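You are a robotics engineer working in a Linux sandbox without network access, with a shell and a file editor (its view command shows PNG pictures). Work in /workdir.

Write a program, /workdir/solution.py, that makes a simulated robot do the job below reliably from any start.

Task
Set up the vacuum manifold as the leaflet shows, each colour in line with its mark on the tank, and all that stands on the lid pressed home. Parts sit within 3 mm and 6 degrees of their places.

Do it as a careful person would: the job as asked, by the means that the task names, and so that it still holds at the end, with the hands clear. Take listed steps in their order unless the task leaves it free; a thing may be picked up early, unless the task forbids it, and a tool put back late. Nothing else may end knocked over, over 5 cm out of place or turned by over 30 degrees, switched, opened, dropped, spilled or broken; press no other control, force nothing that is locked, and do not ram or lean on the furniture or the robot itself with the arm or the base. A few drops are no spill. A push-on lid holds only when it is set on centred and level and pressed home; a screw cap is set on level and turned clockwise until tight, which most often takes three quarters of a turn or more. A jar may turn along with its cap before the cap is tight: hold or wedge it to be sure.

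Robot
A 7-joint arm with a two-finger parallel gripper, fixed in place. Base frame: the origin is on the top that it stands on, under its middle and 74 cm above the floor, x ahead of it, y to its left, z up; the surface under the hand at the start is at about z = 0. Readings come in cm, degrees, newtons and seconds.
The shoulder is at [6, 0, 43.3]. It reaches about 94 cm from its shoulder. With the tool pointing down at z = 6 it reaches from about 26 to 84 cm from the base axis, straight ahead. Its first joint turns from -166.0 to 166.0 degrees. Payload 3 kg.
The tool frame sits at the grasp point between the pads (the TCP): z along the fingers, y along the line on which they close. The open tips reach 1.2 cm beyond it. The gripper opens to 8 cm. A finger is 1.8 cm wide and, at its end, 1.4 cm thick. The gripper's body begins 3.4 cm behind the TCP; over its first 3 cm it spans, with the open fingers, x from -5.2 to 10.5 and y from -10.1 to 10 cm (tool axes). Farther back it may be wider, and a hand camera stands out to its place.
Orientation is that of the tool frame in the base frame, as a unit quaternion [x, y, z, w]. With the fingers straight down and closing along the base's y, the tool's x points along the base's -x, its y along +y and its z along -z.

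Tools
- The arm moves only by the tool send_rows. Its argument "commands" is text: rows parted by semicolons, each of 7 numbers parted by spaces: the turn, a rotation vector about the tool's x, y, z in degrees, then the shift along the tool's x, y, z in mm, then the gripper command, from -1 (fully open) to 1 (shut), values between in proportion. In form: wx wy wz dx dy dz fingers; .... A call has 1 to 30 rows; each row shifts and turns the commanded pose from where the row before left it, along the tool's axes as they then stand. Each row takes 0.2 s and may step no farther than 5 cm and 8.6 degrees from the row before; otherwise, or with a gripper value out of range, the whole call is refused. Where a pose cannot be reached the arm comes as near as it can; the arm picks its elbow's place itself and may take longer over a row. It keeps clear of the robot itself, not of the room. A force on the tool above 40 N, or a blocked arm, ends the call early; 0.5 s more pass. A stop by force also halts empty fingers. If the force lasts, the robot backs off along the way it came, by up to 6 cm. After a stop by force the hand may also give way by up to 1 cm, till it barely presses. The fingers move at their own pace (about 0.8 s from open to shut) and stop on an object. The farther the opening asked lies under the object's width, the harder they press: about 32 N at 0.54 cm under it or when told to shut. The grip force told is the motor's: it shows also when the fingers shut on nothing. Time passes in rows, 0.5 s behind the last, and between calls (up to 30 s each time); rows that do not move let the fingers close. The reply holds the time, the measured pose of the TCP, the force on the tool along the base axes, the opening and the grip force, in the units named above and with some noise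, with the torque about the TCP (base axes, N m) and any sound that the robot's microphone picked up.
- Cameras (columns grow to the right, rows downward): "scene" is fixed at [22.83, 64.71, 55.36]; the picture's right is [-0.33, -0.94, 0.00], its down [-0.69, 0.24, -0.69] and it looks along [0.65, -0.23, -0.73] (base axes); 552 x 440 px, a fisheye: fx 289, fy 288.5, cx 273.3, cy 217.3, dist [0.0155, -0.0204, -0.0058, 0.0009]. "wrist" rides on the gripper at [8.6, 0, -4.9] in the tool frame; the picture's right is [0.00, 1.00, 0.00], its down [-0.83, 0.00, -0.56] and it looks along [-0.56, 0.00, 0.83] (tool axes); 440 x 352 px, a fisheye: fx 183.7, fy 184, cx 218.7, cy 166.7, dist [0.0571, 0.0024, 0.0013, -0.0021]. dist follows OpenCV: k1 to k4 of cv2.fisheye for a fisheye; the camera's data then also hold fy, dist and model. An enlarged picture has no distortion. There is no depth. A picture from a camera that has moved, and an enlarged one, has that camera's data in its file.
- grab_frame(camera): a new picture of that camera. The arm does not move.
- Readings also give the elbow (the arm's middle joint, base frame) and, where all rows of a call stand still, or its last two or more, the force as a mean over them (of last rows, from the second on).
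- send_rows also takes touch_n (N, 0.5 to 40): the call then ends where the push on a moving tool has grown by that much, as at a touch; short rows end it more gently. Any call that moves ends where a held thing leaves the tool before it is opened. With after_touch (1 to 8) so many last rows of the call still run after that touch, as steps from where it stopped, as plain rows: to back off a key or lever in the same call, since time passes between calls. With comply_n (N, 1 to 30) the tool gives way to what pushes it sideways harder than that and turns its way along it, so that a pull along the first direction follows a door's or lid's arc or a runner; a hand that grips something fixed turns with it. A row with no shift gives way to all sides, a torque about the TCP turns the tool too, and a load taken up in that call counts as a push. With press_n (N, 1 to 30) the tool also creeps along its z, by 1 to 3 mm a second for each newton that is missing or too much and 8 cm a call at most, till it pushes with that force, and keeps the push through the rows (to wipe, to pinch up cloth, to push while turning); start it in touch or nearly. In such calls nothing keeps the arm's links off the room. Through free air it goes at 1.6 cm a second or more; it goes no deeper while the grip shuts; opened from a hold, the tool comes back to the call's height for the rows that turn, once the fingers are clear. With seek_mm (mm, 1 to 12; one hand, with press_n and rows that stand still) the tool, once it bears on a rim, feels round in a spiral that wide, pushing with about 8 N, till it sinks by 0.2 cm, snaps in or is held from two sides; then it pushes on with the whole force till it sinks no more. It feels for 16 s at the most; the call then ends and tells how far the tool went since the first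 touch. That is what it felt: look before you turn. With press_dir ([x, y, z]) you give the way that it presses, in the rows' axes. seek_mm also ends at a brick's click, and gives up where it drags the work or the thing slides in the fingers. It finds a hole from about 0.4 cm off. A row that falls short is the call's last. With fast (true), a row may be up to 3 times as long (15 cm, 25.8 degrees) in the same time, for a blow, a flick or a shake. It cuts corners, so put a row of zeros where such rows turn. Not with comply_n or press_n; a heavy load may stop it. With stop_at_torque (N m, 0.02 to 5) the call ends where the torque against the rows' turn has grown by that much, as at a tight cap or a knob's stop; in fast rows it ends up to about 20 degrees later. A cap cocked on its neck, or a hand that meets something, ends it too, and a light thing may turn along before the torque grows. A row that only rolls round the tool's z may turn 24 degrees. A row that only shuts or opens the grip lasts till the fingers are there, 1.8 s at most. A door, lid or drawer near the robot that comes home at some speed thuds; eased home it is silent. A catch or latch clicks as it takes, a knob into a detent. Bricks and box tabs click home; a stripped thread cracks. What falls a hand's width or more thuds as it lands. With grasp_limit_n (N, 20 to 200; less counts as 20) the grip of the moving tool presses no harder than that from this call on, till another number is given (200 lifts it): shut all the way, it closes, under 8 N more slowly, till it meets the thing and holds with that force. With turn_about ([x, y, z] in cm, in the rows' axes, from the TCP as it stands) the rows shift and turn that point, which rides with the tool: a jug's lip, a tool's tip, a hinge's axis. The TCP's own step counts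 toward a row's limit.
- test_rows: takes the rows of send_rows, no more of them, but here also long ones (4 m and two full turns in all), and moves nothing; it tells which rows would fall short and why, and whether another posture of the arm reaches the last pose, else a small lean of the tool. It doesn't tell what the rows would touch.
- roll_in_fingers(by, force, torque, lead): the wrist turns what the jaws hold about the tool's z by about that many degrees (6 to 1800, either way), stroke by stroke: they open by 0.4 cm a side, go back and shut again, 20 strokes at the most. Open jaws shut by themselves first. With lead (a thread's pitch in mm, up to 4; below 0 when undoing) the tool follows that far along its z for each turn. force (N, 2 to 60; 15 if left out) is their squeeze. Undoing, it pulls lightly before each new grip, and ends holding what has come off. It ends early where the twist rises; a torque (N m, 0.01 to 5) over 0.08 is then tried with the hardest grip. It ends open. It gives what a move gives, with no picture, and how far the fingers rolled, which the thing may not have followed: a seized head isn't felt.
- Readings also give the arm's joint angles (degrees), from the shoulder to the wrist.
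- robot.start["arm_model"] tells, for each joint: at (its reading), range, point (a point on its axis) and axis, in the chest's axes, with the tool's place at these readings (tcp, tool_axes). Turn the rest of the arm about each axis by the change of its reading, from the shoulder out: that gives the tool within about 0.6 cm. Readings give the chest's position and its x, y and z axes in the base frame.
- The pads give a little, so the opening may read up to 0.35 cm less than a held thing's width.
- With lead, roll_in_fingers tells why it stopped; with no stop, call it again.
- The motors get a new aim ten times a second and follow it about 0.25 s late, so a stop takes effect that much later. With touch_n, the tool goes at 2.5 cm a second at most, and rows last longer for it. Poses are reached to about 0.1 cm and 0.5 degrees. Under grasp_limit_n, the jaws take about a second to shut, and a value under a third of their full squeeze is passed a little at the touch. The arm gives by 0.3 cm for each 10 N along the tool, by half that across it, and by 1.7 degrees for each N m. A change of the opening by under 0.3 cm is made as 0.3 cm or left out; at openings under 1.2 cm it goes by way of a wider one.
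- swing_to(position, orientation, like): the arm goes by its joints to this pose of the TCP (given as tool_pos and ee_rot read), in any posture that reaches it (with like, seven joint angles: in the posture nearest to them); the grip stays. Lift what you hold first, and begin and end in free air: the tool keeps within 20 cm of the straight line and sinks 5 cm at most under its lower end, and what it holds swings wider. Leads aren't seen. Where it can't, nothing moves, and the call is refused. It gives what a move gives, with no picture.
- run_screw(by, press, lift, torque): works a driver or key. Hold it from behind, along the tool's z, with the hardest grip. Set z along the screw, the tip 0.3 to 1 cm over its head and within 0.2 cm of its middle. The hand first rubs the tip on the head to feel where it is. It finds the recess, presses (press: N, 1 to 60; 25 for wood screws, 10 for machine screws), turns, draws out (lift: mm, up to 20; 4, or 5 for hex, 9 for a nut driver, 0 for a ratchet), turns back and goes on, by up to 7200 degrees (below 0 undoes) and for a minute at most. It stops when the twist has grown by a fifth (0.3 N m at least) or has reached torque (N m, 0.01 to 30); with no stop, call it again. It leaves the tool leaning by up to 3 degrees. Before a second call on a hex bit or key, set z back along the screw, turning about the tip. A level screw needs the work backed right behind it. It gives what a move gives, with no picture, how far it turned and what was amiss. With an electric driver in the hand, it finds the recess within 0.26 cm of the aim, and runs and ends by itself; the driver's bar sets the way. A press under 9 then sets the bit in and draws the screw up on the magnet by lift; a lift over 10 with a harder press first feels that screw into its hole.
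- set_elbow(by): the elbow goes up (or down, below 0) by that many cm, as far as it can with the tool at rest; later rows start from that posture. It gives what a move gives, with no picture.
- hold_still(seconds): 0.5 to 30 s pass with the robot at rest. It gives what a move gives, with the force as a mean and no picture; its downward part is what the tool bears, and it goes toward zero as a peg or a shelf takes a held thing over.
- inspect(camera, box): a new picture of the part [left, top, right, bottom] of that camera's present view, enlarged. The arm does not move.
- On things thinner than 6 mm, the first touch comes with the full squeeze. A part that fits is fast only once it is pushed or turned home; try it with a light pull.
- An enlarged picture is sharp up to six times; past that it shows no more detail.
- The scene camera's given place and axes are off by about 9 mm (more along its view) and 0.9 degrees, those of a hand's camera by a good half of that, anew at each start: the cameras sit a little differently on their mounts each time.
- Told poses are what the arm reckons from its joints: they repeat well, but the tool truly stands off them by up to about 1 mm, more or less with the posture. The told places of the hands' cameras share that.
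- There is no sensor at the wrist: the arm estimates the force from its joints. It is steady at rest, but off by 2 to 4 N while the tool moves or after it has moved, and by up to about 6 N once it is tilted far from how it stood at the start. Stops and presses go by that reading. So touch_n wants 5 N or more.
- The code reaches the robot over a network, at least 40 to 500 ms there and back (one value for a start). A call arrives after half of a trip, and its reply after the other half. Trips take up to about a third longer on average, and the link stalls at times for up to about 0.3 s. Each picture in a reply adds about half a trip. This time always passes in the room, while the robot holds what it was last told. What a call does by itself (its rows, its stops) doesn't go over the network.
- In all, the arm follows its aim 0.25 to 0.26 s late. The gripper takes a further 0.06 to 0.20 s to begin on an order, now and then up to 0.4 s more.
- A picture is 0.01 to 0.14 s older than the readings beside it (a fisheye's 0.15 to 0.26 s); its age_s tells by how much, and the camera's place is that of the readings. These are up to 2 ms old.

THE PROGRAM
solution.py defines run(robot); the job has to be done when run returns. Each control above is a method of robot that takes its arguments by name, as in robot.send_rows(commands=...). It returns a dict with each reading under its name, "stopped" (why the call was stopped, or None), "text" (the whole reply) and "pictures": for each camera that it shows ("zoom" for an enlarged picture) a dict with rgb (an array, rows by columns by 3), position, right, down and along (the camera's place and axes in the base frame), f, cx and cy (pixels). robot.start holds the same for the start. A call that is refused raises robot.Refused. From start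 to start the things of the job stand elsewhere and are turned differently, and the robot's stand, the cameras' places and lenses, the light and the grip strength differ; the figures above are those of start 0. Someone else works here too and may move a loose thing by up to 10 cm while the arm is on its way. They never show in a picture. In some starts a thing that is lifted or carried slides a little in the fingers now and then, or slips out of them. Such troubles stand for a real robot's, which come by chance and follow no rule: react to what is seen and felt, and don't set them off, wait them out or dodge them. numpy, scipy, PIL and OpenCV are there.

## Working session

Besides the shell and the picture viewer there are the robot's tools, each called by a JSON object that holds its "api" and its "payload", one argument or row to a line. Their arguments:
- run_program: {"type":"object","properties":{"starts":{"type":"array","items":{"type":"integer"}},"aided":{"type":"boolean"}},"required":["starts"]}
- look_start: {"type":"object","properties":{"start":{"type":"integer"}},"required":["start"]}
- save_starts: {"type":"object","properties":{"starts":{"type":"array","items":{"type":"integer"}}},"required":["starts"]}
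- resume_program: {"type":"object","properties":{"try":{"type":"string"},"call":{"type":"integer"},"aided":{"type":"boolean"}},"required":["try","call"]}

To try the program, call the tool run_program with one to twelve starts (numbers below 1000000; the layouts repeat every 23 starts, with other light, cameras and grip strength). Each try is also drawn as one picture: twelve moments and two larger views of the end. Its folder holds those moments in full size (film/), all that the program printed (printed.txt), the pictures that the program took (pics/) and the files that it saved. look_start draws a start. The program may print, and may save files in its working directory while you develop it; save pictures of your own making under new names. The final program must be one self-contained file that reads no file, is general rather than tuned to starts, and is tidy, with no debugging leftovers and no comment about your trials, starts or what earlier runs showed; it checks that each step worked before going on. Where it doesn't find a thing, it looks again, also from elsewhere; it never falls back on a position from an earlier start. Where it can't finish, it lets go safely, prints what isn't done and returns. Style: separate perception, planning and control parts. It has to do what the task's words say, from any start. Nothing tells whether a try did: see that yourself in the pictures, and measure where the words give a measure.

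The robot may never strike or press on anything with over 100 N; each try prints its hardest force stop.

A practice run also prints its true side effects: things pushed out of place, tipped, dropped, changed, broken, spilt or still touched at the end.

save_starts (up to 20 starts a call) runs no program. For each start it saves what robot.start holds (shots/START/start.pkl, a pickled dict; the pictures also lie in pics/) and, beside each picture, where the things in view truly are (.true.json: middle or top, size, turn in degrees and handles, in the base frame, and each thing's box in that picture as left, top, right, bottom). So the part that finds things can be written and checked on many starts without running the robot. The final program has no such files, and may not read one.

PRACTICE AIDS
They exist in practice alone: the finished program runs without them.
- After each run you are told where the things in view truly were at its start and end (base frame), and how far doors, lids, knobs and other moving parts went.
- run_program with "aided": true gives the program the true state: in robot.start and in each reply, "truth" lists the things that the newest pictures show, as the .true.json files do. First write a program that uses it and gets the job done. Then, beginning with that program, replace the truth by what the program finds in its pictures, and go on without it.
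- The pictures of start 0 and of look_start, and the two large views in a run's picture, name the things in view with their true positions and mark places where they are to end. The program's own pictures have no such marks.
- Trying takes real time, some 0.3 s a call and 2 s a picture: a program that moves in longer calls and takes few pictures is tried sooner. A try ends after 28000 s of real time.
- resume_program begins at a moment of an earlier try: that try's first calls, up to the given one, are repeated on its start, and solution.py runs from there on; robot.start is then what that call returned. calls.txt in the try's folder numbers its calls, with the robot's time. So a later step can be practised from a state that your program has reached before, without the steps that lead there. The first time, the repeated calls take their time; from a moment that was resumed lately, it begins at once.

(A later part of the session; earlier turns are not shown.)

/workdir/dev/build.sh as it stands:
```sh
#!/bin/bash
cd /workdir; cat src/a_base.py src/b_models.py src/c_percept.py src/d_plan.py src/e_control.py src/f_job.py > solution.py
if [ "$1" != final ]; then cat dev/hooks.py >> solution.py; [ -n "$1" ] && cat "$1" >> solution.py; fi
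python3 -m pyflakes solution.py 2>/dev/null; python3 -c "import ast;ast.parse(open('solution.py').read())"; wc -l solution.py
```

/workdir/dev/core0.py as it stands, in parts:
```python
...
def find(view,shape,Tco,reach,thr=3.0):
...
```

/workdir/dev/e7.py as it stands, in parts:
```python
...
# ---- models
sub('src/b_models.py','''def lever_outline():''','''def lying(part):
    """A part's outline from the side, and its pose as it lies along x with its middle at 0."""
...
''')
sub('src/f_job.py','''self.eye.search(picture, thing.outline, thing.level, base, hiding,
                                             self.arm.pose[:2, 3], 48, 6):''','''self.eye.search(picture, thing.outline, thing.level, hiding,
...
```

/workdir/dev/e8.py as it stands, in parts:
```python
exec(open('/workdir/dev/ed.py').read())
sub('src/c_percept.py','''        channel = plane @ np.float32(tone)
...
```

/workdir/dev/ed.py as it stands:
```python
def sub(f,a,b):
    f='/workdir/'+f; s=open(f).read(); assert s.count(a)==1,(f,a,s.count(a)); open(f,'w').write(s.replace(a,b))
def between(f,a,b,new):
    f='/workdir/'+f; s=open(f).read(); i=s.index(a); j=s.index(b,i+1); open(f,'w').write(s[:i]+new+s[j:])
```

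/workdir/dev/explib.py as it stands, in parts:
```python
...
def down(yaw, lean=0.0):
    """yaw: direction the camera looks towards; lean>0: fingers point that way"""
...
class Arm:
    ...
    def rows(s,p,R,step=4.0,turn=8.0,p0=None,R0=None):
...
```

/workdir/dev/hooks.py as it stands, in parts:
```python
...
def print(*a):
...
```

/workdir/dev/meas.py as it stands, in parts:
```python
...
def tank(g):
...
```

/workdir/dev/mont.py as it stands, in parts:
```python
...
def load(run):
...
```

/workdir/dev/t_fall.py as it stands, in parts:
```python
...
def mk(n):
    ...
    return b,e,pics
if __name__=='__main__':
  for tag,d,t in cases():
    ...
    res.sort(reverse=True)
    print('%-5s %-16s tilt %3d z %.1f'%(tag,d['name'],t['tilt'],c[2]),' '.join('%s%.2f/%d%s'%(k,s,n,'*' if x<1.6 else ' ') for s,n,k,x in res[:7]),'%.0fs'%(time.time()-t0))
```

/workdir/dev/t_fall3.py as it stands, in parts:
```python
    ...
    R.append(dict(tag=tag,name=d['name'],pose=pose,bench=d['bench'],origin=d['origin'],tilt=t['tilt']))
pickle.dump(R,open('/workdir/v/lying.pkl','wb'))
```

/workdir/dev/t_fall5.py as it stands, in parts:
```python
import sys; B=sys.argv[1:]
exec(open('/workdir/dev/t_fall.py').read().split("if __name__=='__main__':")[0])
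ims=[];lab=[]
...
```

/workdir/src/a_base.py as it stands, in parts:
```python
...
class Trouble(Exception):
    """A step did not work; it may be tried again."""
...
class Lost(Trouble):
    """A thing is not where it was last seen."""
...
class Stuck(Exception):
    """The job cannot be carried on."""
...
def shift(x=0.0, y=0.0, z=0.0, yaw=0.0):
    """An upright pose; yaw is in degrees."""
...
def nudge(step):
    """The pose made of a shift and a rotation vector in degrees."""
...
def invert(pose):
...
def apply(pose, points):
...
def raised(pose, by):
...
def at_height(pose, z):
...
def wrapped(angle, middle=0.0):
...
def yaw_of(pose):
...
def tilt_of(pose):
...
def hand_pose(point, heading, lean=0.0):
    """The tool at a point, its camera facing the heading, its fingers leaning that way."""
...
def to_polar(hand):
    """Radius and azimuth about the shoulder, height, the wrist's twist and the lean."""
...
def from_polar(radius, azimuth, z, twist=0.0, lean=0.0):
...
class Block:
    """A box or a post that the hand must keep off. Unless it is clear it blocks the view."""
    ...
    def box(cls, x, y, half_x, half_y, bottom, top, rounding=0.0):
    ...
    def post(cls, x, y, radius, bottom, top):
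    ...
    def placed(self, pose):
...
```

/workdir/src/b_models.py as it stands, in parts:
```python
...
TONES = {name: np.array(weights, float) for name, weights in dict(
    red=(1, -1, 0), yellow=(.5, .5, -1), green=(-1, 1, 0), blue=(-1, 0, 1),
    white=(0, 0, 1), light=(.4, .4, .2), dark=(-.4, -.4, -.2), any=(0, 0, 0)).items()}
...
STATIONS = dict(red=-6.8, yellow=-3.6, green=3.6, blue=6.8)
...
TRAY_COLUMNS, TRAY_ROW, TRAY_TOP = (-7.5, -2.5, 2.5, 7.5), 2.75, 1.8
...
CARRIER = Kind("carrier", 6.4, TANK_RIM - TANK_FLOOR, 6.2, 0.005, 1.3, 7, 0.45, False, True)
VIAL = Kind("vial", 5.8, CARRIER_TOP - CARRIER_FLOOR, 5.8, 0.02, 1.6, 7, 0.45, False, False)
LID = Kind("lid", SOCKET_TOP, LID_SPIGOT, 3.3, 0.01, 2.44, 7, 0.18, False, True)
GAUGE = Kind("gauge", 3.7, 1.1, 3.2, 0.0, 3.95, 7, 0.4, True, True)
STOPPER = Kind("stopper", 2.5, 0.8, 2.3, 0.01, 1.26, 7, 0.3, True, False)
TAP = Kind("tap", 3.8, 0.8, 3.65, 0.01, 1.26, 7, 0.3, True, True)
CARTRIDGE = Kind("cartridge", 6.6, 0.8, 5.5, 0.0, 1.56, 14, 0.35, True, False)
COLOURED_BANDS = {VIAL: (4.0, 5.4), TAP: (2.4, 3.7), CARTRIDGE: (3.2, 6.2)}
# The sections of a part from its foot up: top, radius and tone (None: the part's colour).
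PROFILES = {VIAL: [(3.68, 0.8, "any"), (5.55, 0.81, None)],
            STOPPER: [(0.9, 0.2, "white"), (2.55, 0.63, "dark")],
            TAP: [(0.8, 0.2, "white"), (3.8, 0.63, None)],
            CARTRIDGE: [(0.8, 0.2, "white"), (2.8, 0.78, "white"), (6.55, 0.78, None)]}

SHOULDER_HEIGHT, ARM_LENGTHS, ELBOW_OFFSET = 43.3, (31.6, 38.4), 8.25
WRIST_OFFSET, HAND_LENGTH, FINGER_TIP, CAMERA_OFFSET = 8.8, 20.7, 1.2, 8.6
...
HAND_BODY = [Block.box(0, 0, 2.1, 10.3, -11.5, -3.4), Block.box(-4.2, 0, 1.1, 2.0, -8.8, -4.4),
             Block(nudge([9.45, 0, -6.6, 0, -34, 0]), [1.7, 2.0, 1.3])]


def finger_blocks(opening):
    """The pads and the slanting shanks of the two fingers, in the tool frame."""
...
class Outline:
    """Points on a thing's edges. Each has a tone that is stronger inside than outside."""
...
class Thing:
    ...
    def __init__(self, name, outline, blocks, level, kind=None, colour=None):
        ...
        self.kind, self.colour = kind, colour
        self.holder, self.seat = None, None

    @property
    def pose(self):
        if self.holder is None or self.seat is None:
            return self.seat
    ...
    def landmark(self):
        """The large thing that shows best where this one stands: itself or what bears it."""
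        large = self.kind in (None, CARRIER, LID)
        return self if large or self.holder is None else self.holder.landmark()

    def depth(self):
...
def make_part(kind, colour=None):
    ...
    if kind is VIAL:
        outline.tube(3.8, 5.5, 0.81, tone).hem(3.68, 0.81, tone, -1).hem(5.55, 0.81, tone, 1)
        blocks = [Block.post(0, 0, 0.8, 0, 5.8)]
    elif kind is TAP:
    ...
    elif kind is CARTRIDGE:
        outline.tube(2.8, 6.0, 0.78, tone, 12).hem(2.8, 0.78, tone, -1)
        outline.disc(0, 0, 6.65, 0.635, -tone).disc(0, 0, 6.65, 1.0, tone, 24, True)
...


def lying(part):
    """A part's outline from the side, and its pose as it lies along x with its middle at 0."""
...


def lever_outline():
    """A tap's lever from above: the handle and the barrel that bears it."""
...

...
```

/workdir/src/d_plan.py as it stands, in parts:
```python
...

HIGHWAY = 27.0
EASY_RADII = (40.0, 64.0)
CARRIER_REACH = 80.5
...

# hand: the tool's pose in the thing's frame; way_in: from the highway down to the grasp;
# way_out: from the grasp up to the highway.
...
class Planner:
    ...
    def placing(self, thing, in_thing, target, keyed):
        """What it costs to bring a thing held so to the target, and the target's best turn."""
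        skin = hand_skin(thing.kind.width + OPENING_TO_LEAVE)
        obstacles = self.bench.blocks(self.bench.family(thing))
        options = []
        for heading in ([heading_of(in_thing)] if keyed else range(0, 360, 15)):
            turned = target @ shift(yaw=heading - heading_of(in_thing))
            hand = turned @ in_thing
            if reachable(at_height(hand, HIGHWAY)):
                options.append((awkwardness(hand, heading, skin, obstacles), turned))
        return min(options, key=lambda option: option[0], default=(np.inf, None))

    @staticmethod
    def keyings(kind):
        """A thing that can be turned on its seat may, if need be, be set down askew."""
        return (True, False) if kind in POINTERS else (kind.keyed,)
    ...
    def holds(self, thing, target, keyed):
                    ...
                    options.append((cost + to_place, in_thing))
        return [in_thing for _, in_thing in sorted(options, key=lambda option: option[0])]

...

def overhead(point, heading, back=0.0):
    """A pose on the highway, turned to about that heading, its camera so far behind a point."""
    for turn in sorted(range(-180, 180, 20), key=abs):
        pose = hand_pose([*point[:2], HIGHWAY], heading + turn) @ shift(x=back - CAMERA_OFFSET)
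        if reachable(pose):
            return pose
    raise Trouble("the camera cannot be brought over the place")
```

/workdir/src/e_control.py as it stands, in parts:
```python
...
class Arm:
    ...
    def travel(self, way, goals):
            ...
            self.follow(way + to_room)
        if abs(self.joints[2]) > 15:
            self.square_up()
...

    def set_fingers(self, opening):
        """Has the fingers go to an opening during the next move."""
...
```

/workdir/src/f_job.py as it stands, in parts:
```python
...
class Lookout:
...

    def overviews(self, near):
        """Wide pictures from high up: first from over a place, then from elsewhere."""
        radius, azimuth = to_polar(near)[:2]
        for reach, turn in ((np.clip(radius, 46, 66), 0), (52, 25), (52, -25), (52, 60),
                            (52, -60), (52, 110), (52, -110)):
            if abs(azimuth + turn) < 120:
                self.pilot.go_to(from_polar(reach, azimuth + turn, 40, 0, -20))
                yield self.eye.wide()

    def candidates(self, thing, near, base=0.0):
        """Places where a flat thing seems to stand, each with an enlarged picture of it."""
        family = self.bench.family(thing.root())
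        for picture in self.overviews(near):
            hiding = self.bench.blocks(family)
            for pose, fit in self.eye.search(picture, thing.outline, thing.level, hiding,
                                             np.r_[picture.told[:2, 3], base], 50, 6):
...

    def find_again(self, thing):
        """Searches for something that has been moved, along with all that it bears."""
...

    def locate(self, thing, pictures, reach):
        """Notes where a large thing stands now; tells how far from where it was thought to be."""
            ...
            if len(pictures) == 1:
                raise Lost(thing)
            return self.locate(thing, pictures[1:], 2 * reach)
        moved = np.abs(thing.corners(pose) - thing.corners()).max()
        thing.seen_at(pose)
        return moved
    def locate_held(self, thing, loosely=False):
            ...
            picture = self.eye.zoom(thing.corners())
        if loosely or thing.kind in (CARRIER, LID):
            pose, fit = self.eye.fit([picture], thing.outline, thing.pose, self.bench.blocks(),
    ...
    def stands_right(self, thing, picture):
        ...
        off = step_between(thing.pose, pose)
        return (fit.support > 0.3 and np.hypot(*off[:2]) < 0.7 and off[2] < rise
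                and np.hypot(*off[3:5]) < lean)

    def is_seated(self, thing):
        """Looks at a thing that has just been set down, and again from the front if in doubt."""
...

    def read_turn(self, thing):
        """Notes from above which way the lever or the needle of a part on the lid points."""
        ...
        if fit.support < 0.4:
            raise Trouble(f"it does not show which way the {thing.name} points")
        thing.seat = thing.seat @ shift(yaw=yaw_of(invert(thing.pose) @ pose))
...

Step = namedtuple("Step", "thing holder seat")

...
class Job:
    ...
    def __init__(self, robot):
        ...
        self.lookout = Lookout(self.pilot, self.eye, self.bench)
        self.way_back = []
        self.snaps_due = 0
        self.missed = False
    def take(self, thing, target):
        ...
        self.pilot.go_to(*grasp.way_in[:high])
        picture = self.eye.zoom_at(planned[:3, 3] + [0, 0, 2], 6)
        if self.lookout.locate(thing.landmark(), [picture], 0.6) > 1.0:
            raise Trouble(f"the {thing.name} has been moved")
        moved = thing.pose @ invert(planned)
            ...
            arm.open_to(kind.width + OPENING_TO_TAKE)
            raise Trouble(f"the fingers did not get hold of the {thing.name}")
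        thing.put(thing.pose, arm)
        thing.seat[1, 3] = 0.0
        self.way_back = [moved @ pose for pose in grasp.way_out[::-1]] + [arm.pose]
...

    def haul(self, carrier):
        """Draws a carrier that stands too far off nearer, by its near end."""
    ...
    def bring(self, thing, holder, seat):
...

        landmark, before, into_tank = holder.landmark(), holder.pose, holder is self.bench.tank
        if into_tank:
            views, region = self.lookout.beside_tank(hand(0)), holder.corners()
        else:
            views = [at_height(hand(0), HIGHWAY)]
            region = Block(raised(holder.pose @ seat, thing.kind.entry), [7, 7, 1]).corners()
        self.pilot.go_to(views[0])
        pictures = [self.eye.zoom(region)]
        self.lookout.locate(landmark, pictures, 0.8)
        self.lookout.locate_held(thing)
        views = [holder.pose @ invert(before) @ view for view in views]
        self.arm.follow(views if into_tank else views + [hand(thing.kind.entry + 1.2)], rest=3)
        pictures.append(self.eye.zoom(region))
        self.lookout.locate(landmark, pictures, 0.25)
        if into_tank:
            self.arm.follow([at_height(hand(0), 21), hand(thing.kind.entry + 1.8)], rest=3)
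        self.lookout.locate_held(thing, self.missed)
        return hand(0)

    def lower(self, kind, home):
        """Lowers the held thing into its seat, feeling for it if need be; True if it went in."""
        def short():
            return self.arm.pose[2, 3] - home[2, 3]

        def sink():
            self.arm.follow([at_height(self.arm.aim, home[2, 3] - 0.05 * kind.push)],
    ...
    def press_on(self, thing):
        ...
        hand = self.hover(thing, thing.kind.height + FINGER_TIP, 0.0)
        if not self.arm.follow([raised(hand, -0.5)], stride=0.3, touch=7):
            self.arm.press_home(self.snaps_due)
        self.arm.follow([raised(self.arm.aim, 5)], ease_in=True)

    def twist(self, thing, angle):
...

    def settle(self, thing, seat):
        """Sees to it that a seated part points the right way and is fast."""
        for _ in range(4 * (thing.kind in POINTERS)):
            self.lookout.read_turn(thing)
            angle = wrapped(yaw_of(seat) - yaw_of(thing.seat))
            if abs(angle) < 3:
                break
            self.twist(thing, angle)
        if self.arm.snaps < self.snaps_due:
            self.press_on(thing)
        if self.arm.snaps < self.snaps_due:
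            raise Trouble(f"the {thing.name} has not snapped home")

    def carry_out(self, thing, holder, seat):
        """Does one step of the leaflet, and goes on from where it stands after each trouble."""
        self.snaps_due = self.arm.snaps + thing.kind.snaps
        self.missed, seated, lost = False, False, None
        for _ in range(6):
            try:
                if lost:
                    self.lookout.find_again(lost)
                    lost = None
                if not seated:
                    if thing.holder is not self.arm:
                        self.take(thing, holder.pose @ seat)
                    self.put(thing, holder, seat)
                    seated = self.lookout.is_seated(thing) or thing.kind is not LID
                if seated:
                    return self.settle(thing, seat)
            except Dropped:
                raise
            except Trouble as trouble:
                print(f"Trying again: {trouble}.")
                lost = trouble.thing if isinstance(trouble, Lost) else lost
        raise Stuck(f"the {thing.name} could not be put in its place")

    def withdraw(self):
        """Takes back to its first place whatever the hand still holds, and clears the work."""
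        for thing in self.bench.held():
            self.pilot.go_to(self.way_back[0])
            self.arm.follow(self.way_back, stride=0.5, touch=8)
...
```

View /workdir/v/a.png

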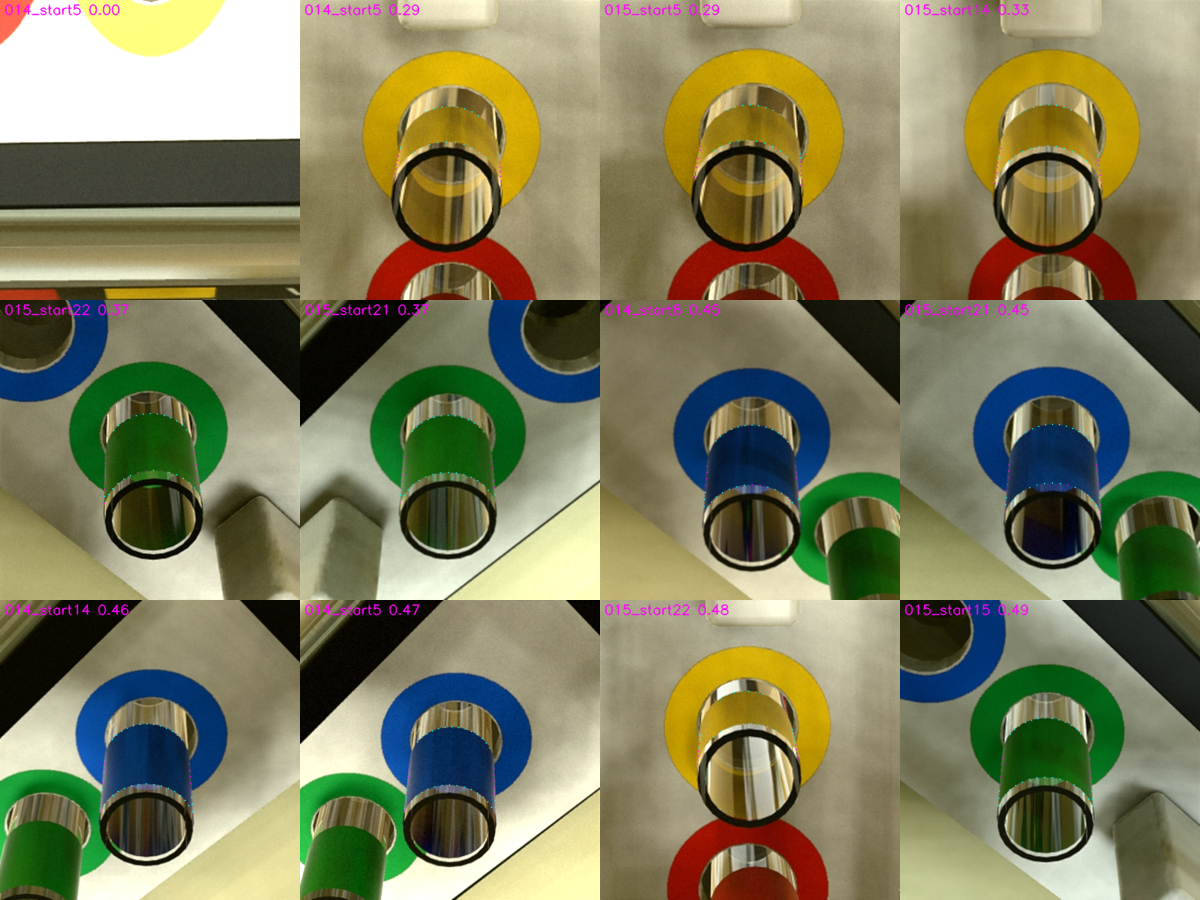

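```bash
cd /workdir; export OMP_NUM_THREADS=1 OPENBLAS_NUM_THREADS=1; cat > dev/e9.py <<'EOF'
exec(open('/workdir/dev/ed.py').read())
B='src/b_models.py'
between(B,'PROFILES = {','SHOULDER_HEIGHT, ARM','''PROFILES = {VIAL: [(3.6, 0.8, "any"), (5.62, 0.81, None)],
            STOPPER: [(0.8, 0.2, "white"), (2.5, 0.63, "dark")],
            TAP: [(0.8, 0.2, "white"), (3.8, 0.63, None)],
            CARTRIDGE: [(0.8, 0.2, "white"), (2.62, 0.78, "white"), (6.65, 0.78, None)]}

''')
sub(B,'''        outline.tube(3.8, 5.5, 0.81, tone).hem(3.68, 0.81, tone, -1).hem(5.55, 0.81, tone, 1)
''','''        outline.tube(3.6, 5.6, 0.81, tone).hem(3.6, 0.81, tone, -1).hem(5.62, 0.81, tone, 1)
        outline.disc(0, 0, 5.8, 0.8, TONES["any"], 24, True)
''')
sub(B,'tone, 12).hem(2.8, 0.78, tone, -1)','tone, 12).hem(2.65, 0.78, tone, -1)')
between(B,'def lying(part):','def lever_outline','''# A way in which a part may come to rest on a level top. Its outline and the part's pose are
# given in an upright frame on that top; level is the height at which most edges lie.
Posture = namedtuple("Posture", "outline level part_pose")


def postures(part):
    """How a part may be found after a fall: on its foot, or lying along x."""
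    kind, side, bottom = part.kind, Outline(), 0.0
    standing = Posture(part.outline, part.outline.rows[:, 0, 2].mean(), np.eye(4))
    for top, radius, tone in PROFILES.get(kind, []):
        tone, count = TONES[tone or part.colour], int(30 * radius)
        side.tube(bottom, top, radius, tone, int(4 * (top - bottom)))
        side.hem(bottom, radius, tone, -1, count).hem(top, radius, tone, 1, count)
        bottom = top
    on_side = nudge([-kind.height / 2, 0, kind.width / 2, 0, 90, 0])
    lying = Posture(Outline().join(side, on_side), kind.width / 2, on_side)
    return [standing] * (kind in (VIAL, GAUGE)) + [lying] * (kind in PROFILES)


''')
sub(B,'''             Block(nudge([9.45, 0, -6.6, 0, -34, 0]), [1.7, 2.0, 1.3])]
''','''             Block(nudge([9.45, 0, -6.6, 0, -34, 0]), [1.7, 2.0, 1.3])]
WRIST = Block.post(0, 0, 5.2, -26.0, -11.5)
BEHIND_TANK = Block.box(-3, 26, 21, 10, 0, 27)  # where the leaflet stands, in the tank's frame
''')
sub(B,'''        self.holder, self.seat = None, None

    @property
    def pose''','''        self.holder, self.seat = None, None
        self.small = kind not in (None, CARRIER, LID)

    @property
    def pose''')
sub(B,'''        large = self.kind in (None, CARRIER, LID)
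        return self if large or self.holder is None else self.holder.landmark()
''','''        return self.holder and self.holder.landmark() if self.small else self
''')
D='src/d_plan.py'
sub(D,'''        skin = hand_skin(thing.kind.width + OPENING_TO_LEAVE)
        obstacles = self.bench.blocks(self.bench.family(thing))
        options = []
''','''        skin = hand_skin(thing.kind.width + OPENING_TO_LEAVE, [WRIST] * is_slanted(in_thing))
        obstacles = [*self.bench.blocks(self.bench.family(thing)),
                     BEHIND_TANK.placed(self.bench.tank.pose)]
        options = []
''')
between(D,'        options = []\n        for lean in range(-40, 29, 4):','        return [in_thing for _','''        options = []
        for lean, headings, point in grips(thing):
            to_place = None
            for heading in headings:
                in_thing = hand_pose(point, heading, lean)
                cost = abs(lean) + awkwardness(thing.pose @ in_thing, heading, skin, others)
                if cost < np.inf and (keyed or to_place is None):
                    to_place = self.placing(thing, in_thing, target, keyed)[0]
                if cost < np.inf and to_place < np.inf:
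                    options.append((cost + to_place, in_thing))
''')
sub(D,'''# hand: the tool's pose in the thing's frame; way_in''','''def is_slanted(hand):
    """Whether the fingers are nearer to level than to pointing down."""
    return tilt_of(hand) < 135


def grips(thing):
    """The leans at which a thing can be held, each with its headings and the TCP's place."""
    kind = thing.kind
    if tilt_of(thing.pose) < 45:
        headings = range(0, 360, 180 if kind is CARRIER else 15)
        return [(lean, headings, [0, 0, kind.grip + abs(lean) * kind.lean_rise])
                for lean in range(-40, 29, 4)]
    options = []
    for lean, back in itertools.product(range(-100, 101, 5), (0.4, kind.height / 3)):
        sin, cos = np.abs(shift(yaw=lean)[1, :2])
        over_axis = FINGER_TIP * sin + 0.9 * cos + 0.2 - kind.width / 2
        if abs(lean) > 45 and kind.height - back > 2.0 + (kind is TAP):
            options.append((lean, [180 * (lean < 0)], [-over_axis, 0, kind.height - back]))
    return options


# hand: the tool's pose in the thing's frame; way_in''')
between(D,'def overhead(','    raise Trouble("the camera','''def overhead(point, heading, back=0.0):
    """A pose on the highway, turned to about that heading, its camera so far behind a point."""
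    radius, azimuth = to_polar(shift(*point))[:2]
    to_middle = shift(yaw=azimuth)[:2, 0] * np.sign(np.mean(EASY_RADII) - radius)
    for turn, by in sorted(itertools.product(range(-180, 180, 20), (0, 3, 6, 9, 12)),
                           key=lambda option: abs(option[0]) + 8 * option[1]):
        pose = hand_pose([*point[:2] + by * to_middle, HIGHWAY], heading + turn)
        if reachable(pose @ shift(x=back - CAMERA_OFFSET)):
            return pose @ shift(x=back - CAMERA_OFFSET)
''')
EOF
python3 dev/e9.py; cat > dev/t_fall6.py <<'EOF'
import sys; B=sys.argv[1:]
exec(open('/workdir/dev/t_fall.py').read().split("if __name__=='__main__':")[0])
for r in pickle.load(open('/workdir/v/lying.pkl','rb')):
    b=Bench(); b.things=[]; rest=[]
    for n,p in r['bench']:
        if p is not None:
            x=mk(n); x.put(p); b.things.append(x)
            if n=='tank': b.tank=x
    th=mk(r['name']); k=th.kind; th.put(r['pose']@postures(th)[-1].part_pose); b.things.append(th)
    K=b.tank.pose; P=Planner(b); lidz=8.0
    def add(n,x,z):
        t=mk(n); t.put(K@shift(x,0,z)); b.things.append(t)
    if k is not VIAL:
        b.things=[t for t in b.things if t.name!='lid']; add('lid',0,8); add('gauge',0,10.7)
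        if k is not STOPPER: add('stopper',-10,9.9); add('stopper',10,9.9)
        for c,x in STATIONS.items():
            if k is CARTRIDGE or (k is TAP and x<STATIONS[th.colour]): add(c+' tap',x,9.9)
            if k is CARTRIDGE and x<STATIONS[th.colour]: add(c+' cartridge',x,12.9)
    tg=dict(vial=r['origin'],stopper=K@shift(-10,0,9.9),tap=K@shift(STATIONS.get(th.colour,0),0,9.9),cartridge=K@shift(STATIONS.get(th.colour,0),0,12.9))[k.name]
    t0=time.time(); out=''
    skin=hand_skin(k.width+OPENING_TO_TAKE); oth=b.blocks([th])
    ok=sorted({l for l,h,p in grips(th) if awkwardness(th.pose@hand_pose(p,h[0],l),0,skin,oth)<np.inf})
    for name,target in (('final',tg),('tray',r['origin'])):
      try:
        g=P.grasp(th,target); c,t=P.placing(th,g.hand,target,False); hand=t@g.hand
        top=at_height(hand,HIGHWAY); bad=sum(not reachable(p) for p in sum(route(g.way_out[-1],top),[]))
        out+=' | %s pick %s put %s j %s bad %d'%(name,to_polar(th.pose@g.hand)[3:].round(),to_polar(hand)[3:].round(),joints_for(hand)[3:].round(),bad)
      except Stuck: out+=' | %s --'%name
    print('%-5s %-16s'%(r['tag'],r['name']),(ok[0],max([x for x in ok if x<0],default=0),min([x for x in ok if x>0],default=0),ok[-1]) if ok else '',out,'%.1fs'%(time.time()-t0))
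EOF
python3 dev/t_fall6.py
```

```text
0:4   red tap            | final -- | tray -- 0.2sTraceback (most recent call last):
  File "/workdir/dev/t_fall6.py", line 25, in <module>
    g=P.grasp(th,target); c,t=P.placing(th,g.hand,target,False); hand=t@g.hand
  File "<string>", line 1032, in grasp
  File "<string>", line 1023, in holds
  File "<string>", line 988, in placing
TypeError: can't multiply sequence by non-int of type 'numpy.bool'
```

```bash
cd /workdir; export OMP_NUM_THREADS=1 OPENBLAS_NUM_THREADS=1; sed -i 's/    return tilt_of(hand) < 135/    return bool(tilt_of(hand) < 135)/' src/d_plan.py; python3 dev/t_fall6.py
```

```text
0:4   red tap            | final -- | tray -- 0.2s
0:6   yellow cartridge (-100, -80, 50, 100)  | final pick [ 57. -40.] put [-214.   50.] j [  84.  -20.   95. -200.] bad 0 | tray pick [ 57. -40.] put [-126.   50.] j [ 136.   37.   56. -174.] bad 0 3.0s
0:7   blue cartridge   (-100, -60, 50, 100)  | final pick [-26. -40.] put [-42.  50.] j [ 148.  114.   40. -157.] bad 0 | tray pick [-26. -40.] put [-196.   50.] j [ 119.  -10.   68. -185.] bad 0 5.9s
2:1   red vial           | final -- | tray -- 0.2s
2:3   stopper            | final -- | tray -- 0.1s
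2:4   red tap            | final -- | tray -- 0.2s
2:6   red cartridge    (-50, -50, 50, 50)  | final pick [-61.  40.] put [-14. -50.] j [ 76.  -8. 101.  -9.] bad 0 | tray pick [119. -40.] put [127.  50.] j [ 153.  -39.   46. -177.] bad 6 0.9s
2:7   blue cartridge   (-100, -60, 50, 90)  | final pick [ 61. -40.] put [-50.  50.] j [ 154.  105.   44. -159.] bad 0 | tray pick [ 61. -40.] put [133.  50.] j [ 129.  -31.   60. -189.] bad 6 6.3s
6:5   yellow tap         | final -- | tray -- 0.2s
6:7   red cartridge    (85, 0, 85, 100)  | final pick [66. -5.] put [45. 85.] j [ 124. -117.   77. -195.] bad 7 | tray -- 0.5s
11:1  red vial         (-100, -95, 50, 100)  | final pick [-63. -40.] put [-98.  50.] j [  90.   52.   66. -147.] bad 0 | tray pick [-63. -40.] put [-98.  50.] j [  90.   52.   66. -147.] bad 0 1.7s
11:3  stopper          (-100, -70, 70, 100)  | final pick [ 9. 10.] put [-65. -80.] j [ 62. -51. 110. -34.] bad 0 | tray -- 1.4s
11:5  blue cartridge     | final -- | tray -- 0.4s
11:6  red cartridge    (-85, -50, 50, 100)  | final pick [-56. -40.] put [-186.   50.] j [  72.   -4.  104. -184.] bad 0 | tray pick [-56. -40.] put [-217.   50.] j [ 145.  -25.   52. -182.] bad 0 3.7s
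15:0  blue vial          | final -- | tray -- 0.1s
15:4  green tap        (-100, -80, 80, 95)  | final -- | tray -- 0.6s
15:5  blue tap           | final -- | tray -- 0.2s
15:7  yellow cartridge   | final -- | tray -- 0.2s
16:3  stopper            | final -- | tray -- 0.1s
16:4  green tap          | final -- | tray -- 0.1s
16:6  red cartridge      | final -- | tray -- 0.1s
16:7  green cartridge    | final -- | tray -- 0.2s
18:0  red vial           | final -- | tray -- 0.2s
18:4  red tap            | final -- | tray -- 0.1s
18:5  yellow tap       (-100, -70, 80, 95)  | final -- | tray pick [-80.  20.] put [-64. -70.] j [ 61. -46.  99. -31.] bad 0 0.8s
18:6  green cartridge  (-70, -70, 55, 65)  | final pick [-48. -35.] put [-148.   55.] j [  98.   19.   93. -165.] bad 0 | tray pick [-48. -35.] put [-200.   55.] j [ 116.  -12.   74. -185.] bad 0 0.8s
18:7  yellow cartridge   | final -- | tray -- 0.3s
```

```bash
cd /workdir; export OMP_NUM_THREADS=1 OPENBLAS_NUM_THREADS=1; cat > dev/e10.py <<'EOF'
exec(open('/workdir/dev/ed.py').read())
E='src/e_control.py'; F='src/f_job.py'
between(E,'        if abs(self.joints[2]) > 15:','    def set_fingers','''        if not all(map(reachable, onward)) and (is_slanted(self.aim) or is_slanted(goals[0])):
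            self.follow([at_height(self.aim, SWING_HEIGHT)])
            self.swing(at_height(goals[0], SWING_HEIGHT))
            onward = goals[:1]
        elif abs(self.joints[2]) > 15:
            self.swing(self.aim)
        self.follow([*onward, *goals[1:]], rest=4)

    def swing(self, pose):
        """Goes to a pose by the joints, and ends with the elbow straight above the reach."""
        joints = joints_for(pose)
        if joints is not None:
            self._note(self.robot.swing_to(
                position=pose[:3, 3].tolist(), like=joints.tolist(),
                orientation=Rotation.from_matrix(pose[:3, :3]).as_quat().tolist()))
            self.aim = self.pose
            self._check_grip()

''')
sub('src/d_plan.py','HIGHWAY = 27.0\n','HIGHWAY, SWING_HEIGHT = 27.0, 36.0\n')
between(F,'    def overviews(','    def candidates','''    def overviews(self, near):
        """Brings the camera high over a place, then elsewhere, but never far from the tank."""
        radius, azimuth = to_polar(near)[:2]
        middle = azimuth if self.bench.tank.pose is None else to_polar(self.bench.tank.pose)[1]
        first = np.clip(radius, 46, 66), np.clip(azimuth - middle, -22, 22)
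        for reach, turn in (first, (52, 22), (52, -22), (42, 0), (66, 0)):
            self.pilot.go_to(from_polar(reach, middle + turn, 40, 0, -20))
            yield

''')
sub(F,'''        for picture in self.overviews(near):
            hiding = self.bench.blocks(family)
''','''        for _ in self.overviews(near):
            picture, hiding = self.eye.wide(), self.bench.blocks(family)
''')
between(F,'    def find_again(','    def locate(self','''    def find(self, thing, seats):
        """Finds a lost thing again: first in such of the seats as are near, then anywhere."""
        last = thing.holder, thing.seat
        for holder, seat in seats:
            if np.linalg.norm((holder.pose @ seat - thing.pose)[:2, 3]) < 12:
                picture = self.view_from_front(holder.pose @ seat, holder)
                thing.holder, thing.seat = holder, seat
                if self.stands_right(thing, self.eye.zoom(thing.corners())):
                    return
                thing.holder, thing.seat = last
        if thing.small:
            self.find_fallen(thing)
        else:
            self.find_moved(thing)

    def find_moved(self, thing):
        """Searches the table for something large, along with all that it bears."""
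        bench, root = self.bench, thing.root()
        root.put(at_height(shift(*root.pose[:3, 3], yaw_of(root.pose)), 0))
        mark = bench.lid if bench.lid.holder is root else root
        before = mark.pose
        pose, _ = next(self.candidates(mark, before, before[2, 3]))
        if mark.kind is None and abs(wrapped(yaw_of(pose) - yaw_of(before))) > 90:
            pose = pose @ shift(yaw=180)
        mark.seen_at(at_height(pose, before[2, 3]))

    def find_fallen(self, part):
        """Searches the table and the trays round the place where a small part was lost."""
        near, others = part.pose, self.bench.blocks([part])
        for _ in self.overviews(near):
            guesses = []
            for offset in ((0, 0), *itertools.product((-13, 13), repeat=2)):
                centre = near[:2, 3] + offset
                picture = self.eye.zoom_at([*centre, 0], 11)
                for posture, base in itertools.product(postures(part), (0, TRAY_TOP)):
                    guesses += [(fit.support * fit.count, posture, pose) for pose, fit
                                in self.eye.search(picture, posture.outline, posture.level,
                                                   others, np.r_[centre, base], 11, 3)]
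            tried = []
            for score, posture, pose in sorted(guesses, key=lambda guess: -guess[0]):
                place = pose[:3, 3]
                if score < 18 or any(np.linalg.norm(place - old) < 1 for old in tried):
                    continue
                tried.append(place)
                if len(tried) <= 4 and self.confirm(part, posture, pose, others):
                    return
        raise Stuck(f"the {part.name} has fallen and is nowhere to be seen")

    def confirm(self, part, posture, pose, others):
        """Looks from two sides at where a part seems to have fallen, and notes it if it has."""
        pictures = []
        for side in (-90, 90):
            self.pilot.go_to(overhead(pose[:3, 3], yaw_of(pose) + side, 10))
            pictures.append(self.eye.zoom(part.corners(pose @ posture.part_pose)))
        pose, fit = self.eye.fit(pictures, posture.outline, pose, others, [1, 1, 1, 0.01, 6, 8], 0.7)
        middle = apply(pose @ posture.part_pose, [[0, 0, part.kind.height / 2]])
        found = fit.support > 0.45 and fit.count > 40 and clearance(middle, others) > 0.3
        if found:
            part.put(pose @ posture.part_pose)
        return found

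''')
sub(F,'picture = self.view_from_front(holder.pose @ seat, holder)','self.view_from_front(holder.pose @ seat)\n                self.locate(holder.landmark(), [self.eye.zoom_at((holder.pose @ seat)[:3, 3], 9)], 0.8)')
between(F,'    def is_seated(','    def read_turn','''    def view_from_front(self, pose):
        self.pilot.go_to(overhead(pose[:3, 3], yaw_of(self.bench.tank.pose) - 90, 7))

    def is_seated(self, thing):
        """Looks at a thing that has just been set down, and again from the front if in doubt."""
        if self.stands_right(thing, self.eye.zoom(thing.corners())):
            return True
        self.view_from_front(thing.pose)
        return self.stands_right(thing, self.eye.zoom(thing.corners()))

''')
EOF
python3 dev/e10.py; sed -n '/def find(self/,/def find_moved/p' src/f_job.py
```

```text
    def find(self, thing, seats):
        """Finds a lost thing again: first in such of the seats as are near, then anywhere."""
        last = thing.holder, thing.seat
        for holder, seat in seats:
            if np.linalg.norm((holder.pose @ seat - thing.pose)[:2, 3]) < 12:
                self.view_from_front(holder.pose @ seat)
                self.locate(holder.landmark(), [self.eye.zoom_at((holder.pose @ seat)[:3, 3], 9)], 0.8)
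                thing.holder, thing.seat = holder, seat
                if self.stands_right(thing, self.eye.zoom(thing.corners())):
                    return
                thing.holder, thing.seat = last
        if thing.small:
            self.find_fallen(thing)
        else:
            self.find_moved(thing)

    def find_moved(self, thing):
```

```bash
cd /workdir; export OMP_NUM_THREADS=1 OPENBLAS_NUM_THREADS=1; cat > dev/e11.py <<'EOF'
exec(open('/workdir/dev/ed.py').read())
F='src/f_job.py'
between(F,'    def find(self','    def find_moved','''    def find(self, thing, seats):
        """Finds a lost thing again: first in such of the seats as are near, then anywhere."""
        last = thing.holder, thing.seat
        for holder, seat in seats:
            if holder is None or np.linalg.norm((holder.pose @ seat - thing.pose)[:2, 3]) > 12:
                continue
            self.view_from_front(holder.pose @ seat)
            if thing.small:
                picture = self.eye.zoom_at((holder.pose @ seat)[:3, 3], 9)
                self.locate(holder.landmark(), [picture], 0.8)
            thing.holder, thing.seat = holder, seat
            if self.stands_right(thing, self.eye.zoom(thing.corners())):
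                return
            thing.holder, thing.seat = last
        if thing.small:
            self.find_fallen(thing)
        else:
            self.find_moved(thing)

''')
sub(F,'return (fit.support > 0.3 and np.hypot','return (fit.support > 0.42 and np.hypot')
sub(F,'''            raise Trouble(f"it does not show which way the {thing.name} points")''','''            raise Lost(thing)''')
sub(F,'''        self.way_back = []
        self.snaps_due''','''        self.origin, self.way_back = (None, None), []
        self.snaps_due''')
sub(F,'''        picture = self.eye.zoom_at(planned[:3, 3] + [0, 0, 2], 6)
        if self.lookout.locate(thing.landmark(), [picture], 0.6) > 1.0:
''','''        picture, landmark = self.eye.zoom_at(planned[:3, 3] + [0, 0, 2], 6), thing.landmark()
        if landmark and self.lookout.locate(landmark, [picture], 0.6) > 1.0:
''')
sub(F,'''            raise Trouble(f"the fingers did not get hold of the {thing.name}")
        thing.put(thing.pose, arm)
''','''            raise Lost(thing)
        self.origin = thing.holder, thing.seat
        thing.put(thing.pose, arm)
''')
sub(F,'''    def haul(self, carrier):''','''    def put_back(self, thing):
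        """Takes the held thing back the way it came, and lets go of it there."""
        self.pilot.go_to(self.way_back[0])
        self.arm.follow(self.way_back, stride=0.5, touch=8)
        thing.holder, thing.seat = self.origin
        self.arm.open_to(thing.kind.width + OPENING_TO_TAKE)

    def haul(self, carrier):''')
between(F,'''        landmark, before, into_tank = holder''','    def lower(','''        landmark, before, into_tank = holder.landmark(), holder.pose, holder is self.bench.tank
        slanted = is_slanted(hand(0))
        if into_tank:
            views, region = self.lookout.beside_tank(hand(0)), holder.corners()
        else:
            views = [at_height(hand(0) @ shift(z=-8 * slanted), HIGHWAY)]
            region = Block(raised(holder.pose @ seat, thing.kind.entry), [7, 7, 1]).corners()
        self.pilot.go_to(views[0])
        pictures = [self.eye.zoom(region)]
        self.lookout.locate(landmark, pictures, 0.8)
        if not slanted:
            self.lookout.locate_held(thing)
        views = [holder.pose @ invert(before) @ view for view in views]
        if not into_tank:
            views += [at_height(hand(0), HIGHWAY), hand(thing.kind.entry + 1.2)]
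        self.arm.follow(views, rest=3)
        pictures.append(self.eye.zoom(region))
        self.lookout.locate(landmark, pictures, 0.25)
        if into_tank:
            self.arm.follow([at_height(hand(0), 21), hand(thing.kind.entry + 1.8)], rest=3)
        if not slanted:
            self.lookout.locate_held(thing, self.missed)
        return hand(0)

''')
sub(F,'''        if not self.arm.follow([raised(hand, -0.5)], stride=0.3, touch=7):
            self.arm.press_home(self.snaps_due)
        self.arm.follow([raised(self.arm.aim, 5)], ease_in=True)
''','''        if self.arm.follow([raised(hand, -0.6)], stride=0.3, touch=7):
            raise Lost(thing)
        self.arm.press_home(self.snaps_due)
        self.arm.follow([raised(self.arm.aim, 5)], ease_in=True)
''')
s=open('/workdir/'+F).read()
s=s[:s.index('    def settle(')]+'''    def settle(self, thing, seat):
        """Sees to it that a seated part points the right way, and that all parts are fast."""
        for twists_left in (3, 2, 1, 0) if thing.kind in POINTERS else ():
            self.lookout.read_turn(thing)
            angle = wrapped(yaw_of(seat) - yaw_of(thing.seat))
            if abs(angle) < (3 if twists_left else 6):
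                break
            if not twists_left:
                raise Stuck(f"the {thing.name} does not turn to its place")
            self.twist(thing, angle)
        topmost = [part for part in self.bench.family(self.bench.lid)[1:]
                   if self.bench.family(part) == [part]]
        for part in sorted(topmost, key=lambda part: part is not thing):
            if self.arm.snaps < self.snaps_due:
                self.press_on(part)
        if self.arm.snaps < self.snaps_due:
            raise Stuck(f"the {thing.name} has not snapped home")

    def move(self, thing, holder, seat):
        if thing.holder is not self.arm:
            self.take(thing, holder.pose @ seat)
        self.put(thing, holder, seat)

    def carry_out(self, thing, holder, seat):
        """Does one step of the leaflet, and goes on from where it stands after each trouble."""
        self.snaps_due = max(self.snaps_due, self.arm.snaps) + thing.kind.snaps
        self.missed, sits_wrong, lost = False, False, []
        home = thing.holder, thing.seat
        for _ in range(ATTEMPTS):
            try:
                if thing.holder is self.arm and not thing.small:
                    self.put_back(thing)
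                while lost:
                    self.lookout.find(lost[-1], [(holder, seat), home] * (lost[-1] is thing))
                    lost.pop()
                if thing.kind is VIAL and is_slanted(invert(thing.seat) if thing.holder is self.arm
                                                     else thing.pose @ hand_pose([0, 0, 0], 0)):
                    self.move(thing, *home)
                if sits_wrong or thing.holder is not holder:
                    sits_wrong = False
                    self.move(thing, holder, seat)
                sits_wrong = not thing.kind.snaps and not self.lookout.is_seated(thing)
                if sits_wrong:
                    raise Trouble(f"the {thing.name} does not sit right")
                return self.settle(thing, seat)
            except Trouble as trouble:
                print(f"Trying again, because {trouble}.")
                if isinstance(trouble, Dropped) and thing.holder is self.arm:
                    thing.put(thing.pose)
                    lost.append(thing)
                elif isinstance(trouble, Lost):
                    lost.append(trouble.thing)
        raise Stuck(f"the {thing.name} could not be put in its place")

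    def withdraw(self):
        """Gives up whatever the hand still holds, and takes the hand clear of the work."""
        for thing in self.bench.held():
            self.put_back(thing)
        self.pilot.go_to(at_height(self.arm.aim, 34))

    def run(self):
        """Does the job as far as it can be done, and says what is left."""
        problems, left = (Stuck, Trouble, self.arm.robot.Refused), None
        try:
            self.lookout.survey()
            left = leaflet_steps(self.bench)
            while left:
                self.carry_out(*left[0])
                left.pop(0)
            print("The manifold is set up.")
        except problems as problem:
            names = "all parts" if left is None else ", ".join(step.thing.name for step in left)
            print(f"Stopped, because {problem}. Not in place: {names}.")
        try:
            self.withdraw()
        except problems as problem:
            print(f"The hand is not clear of the work, because {problem}.")


def run(robot):
    Job(robot).run()
'''
s=s.replace('Step = namedtuple("Step", "thing holder seat")','ATTEMPTS = 8\nStep = namedtuple("Step", "thing holder seat")')
open('/workdir/'+F,'w').write(s)
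sub(F,'''                if thing.kind is VIAL and is_slanted(invert(thing.seat) if thing.holder is self.arm
                                                     else thing.pose @ hand_pose([0, 0, 0], 0)):
''','''                if thing.kind is VIAL and thing.toppled:
''')
sub(F,'''        thing.holder, thing.seat = holder, seat
        self.let_go(thing.kind)''','''        thing.holder, thing.seat, thing.toppled = holder, seat, False
        self.let_go(thing.kind)''')
sub(F,'''            part.put(pose @ posture.part_pose)
''','''            part.put(pose @ posture.part_pose)
            part.toppled = tilt_of(part.pose) > 45
''')
sub(F,'''            thing.holder, thing.seat = holder, seat
            if self.stands_right(thing, self.eye.zoom(thing.corners())):
                return''','''            thing.holder, thing.seat, thing.toppled = holder, seat, False
            if self.stands_right(thing, self.eye.zoom(thing.corners())):
                return''')
sub('src/b_models.py','''        self.holder, self.seat = None, None
        self.small''','''        self.holder, self.seat, self.toppled = None, None, False
        self.small''')
sub('src/d_plan.py','    if tilt_of(thing.pose) < 45:\n','    if not thing.toppled:\n')
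sub(F,"        if loosely or thing.kind in (CARRIER, LID):","        if loosely or not thing.small:")
EOF
python3 dev/e11.py; dev/build.sh
```

```text
1933 solution.py
```

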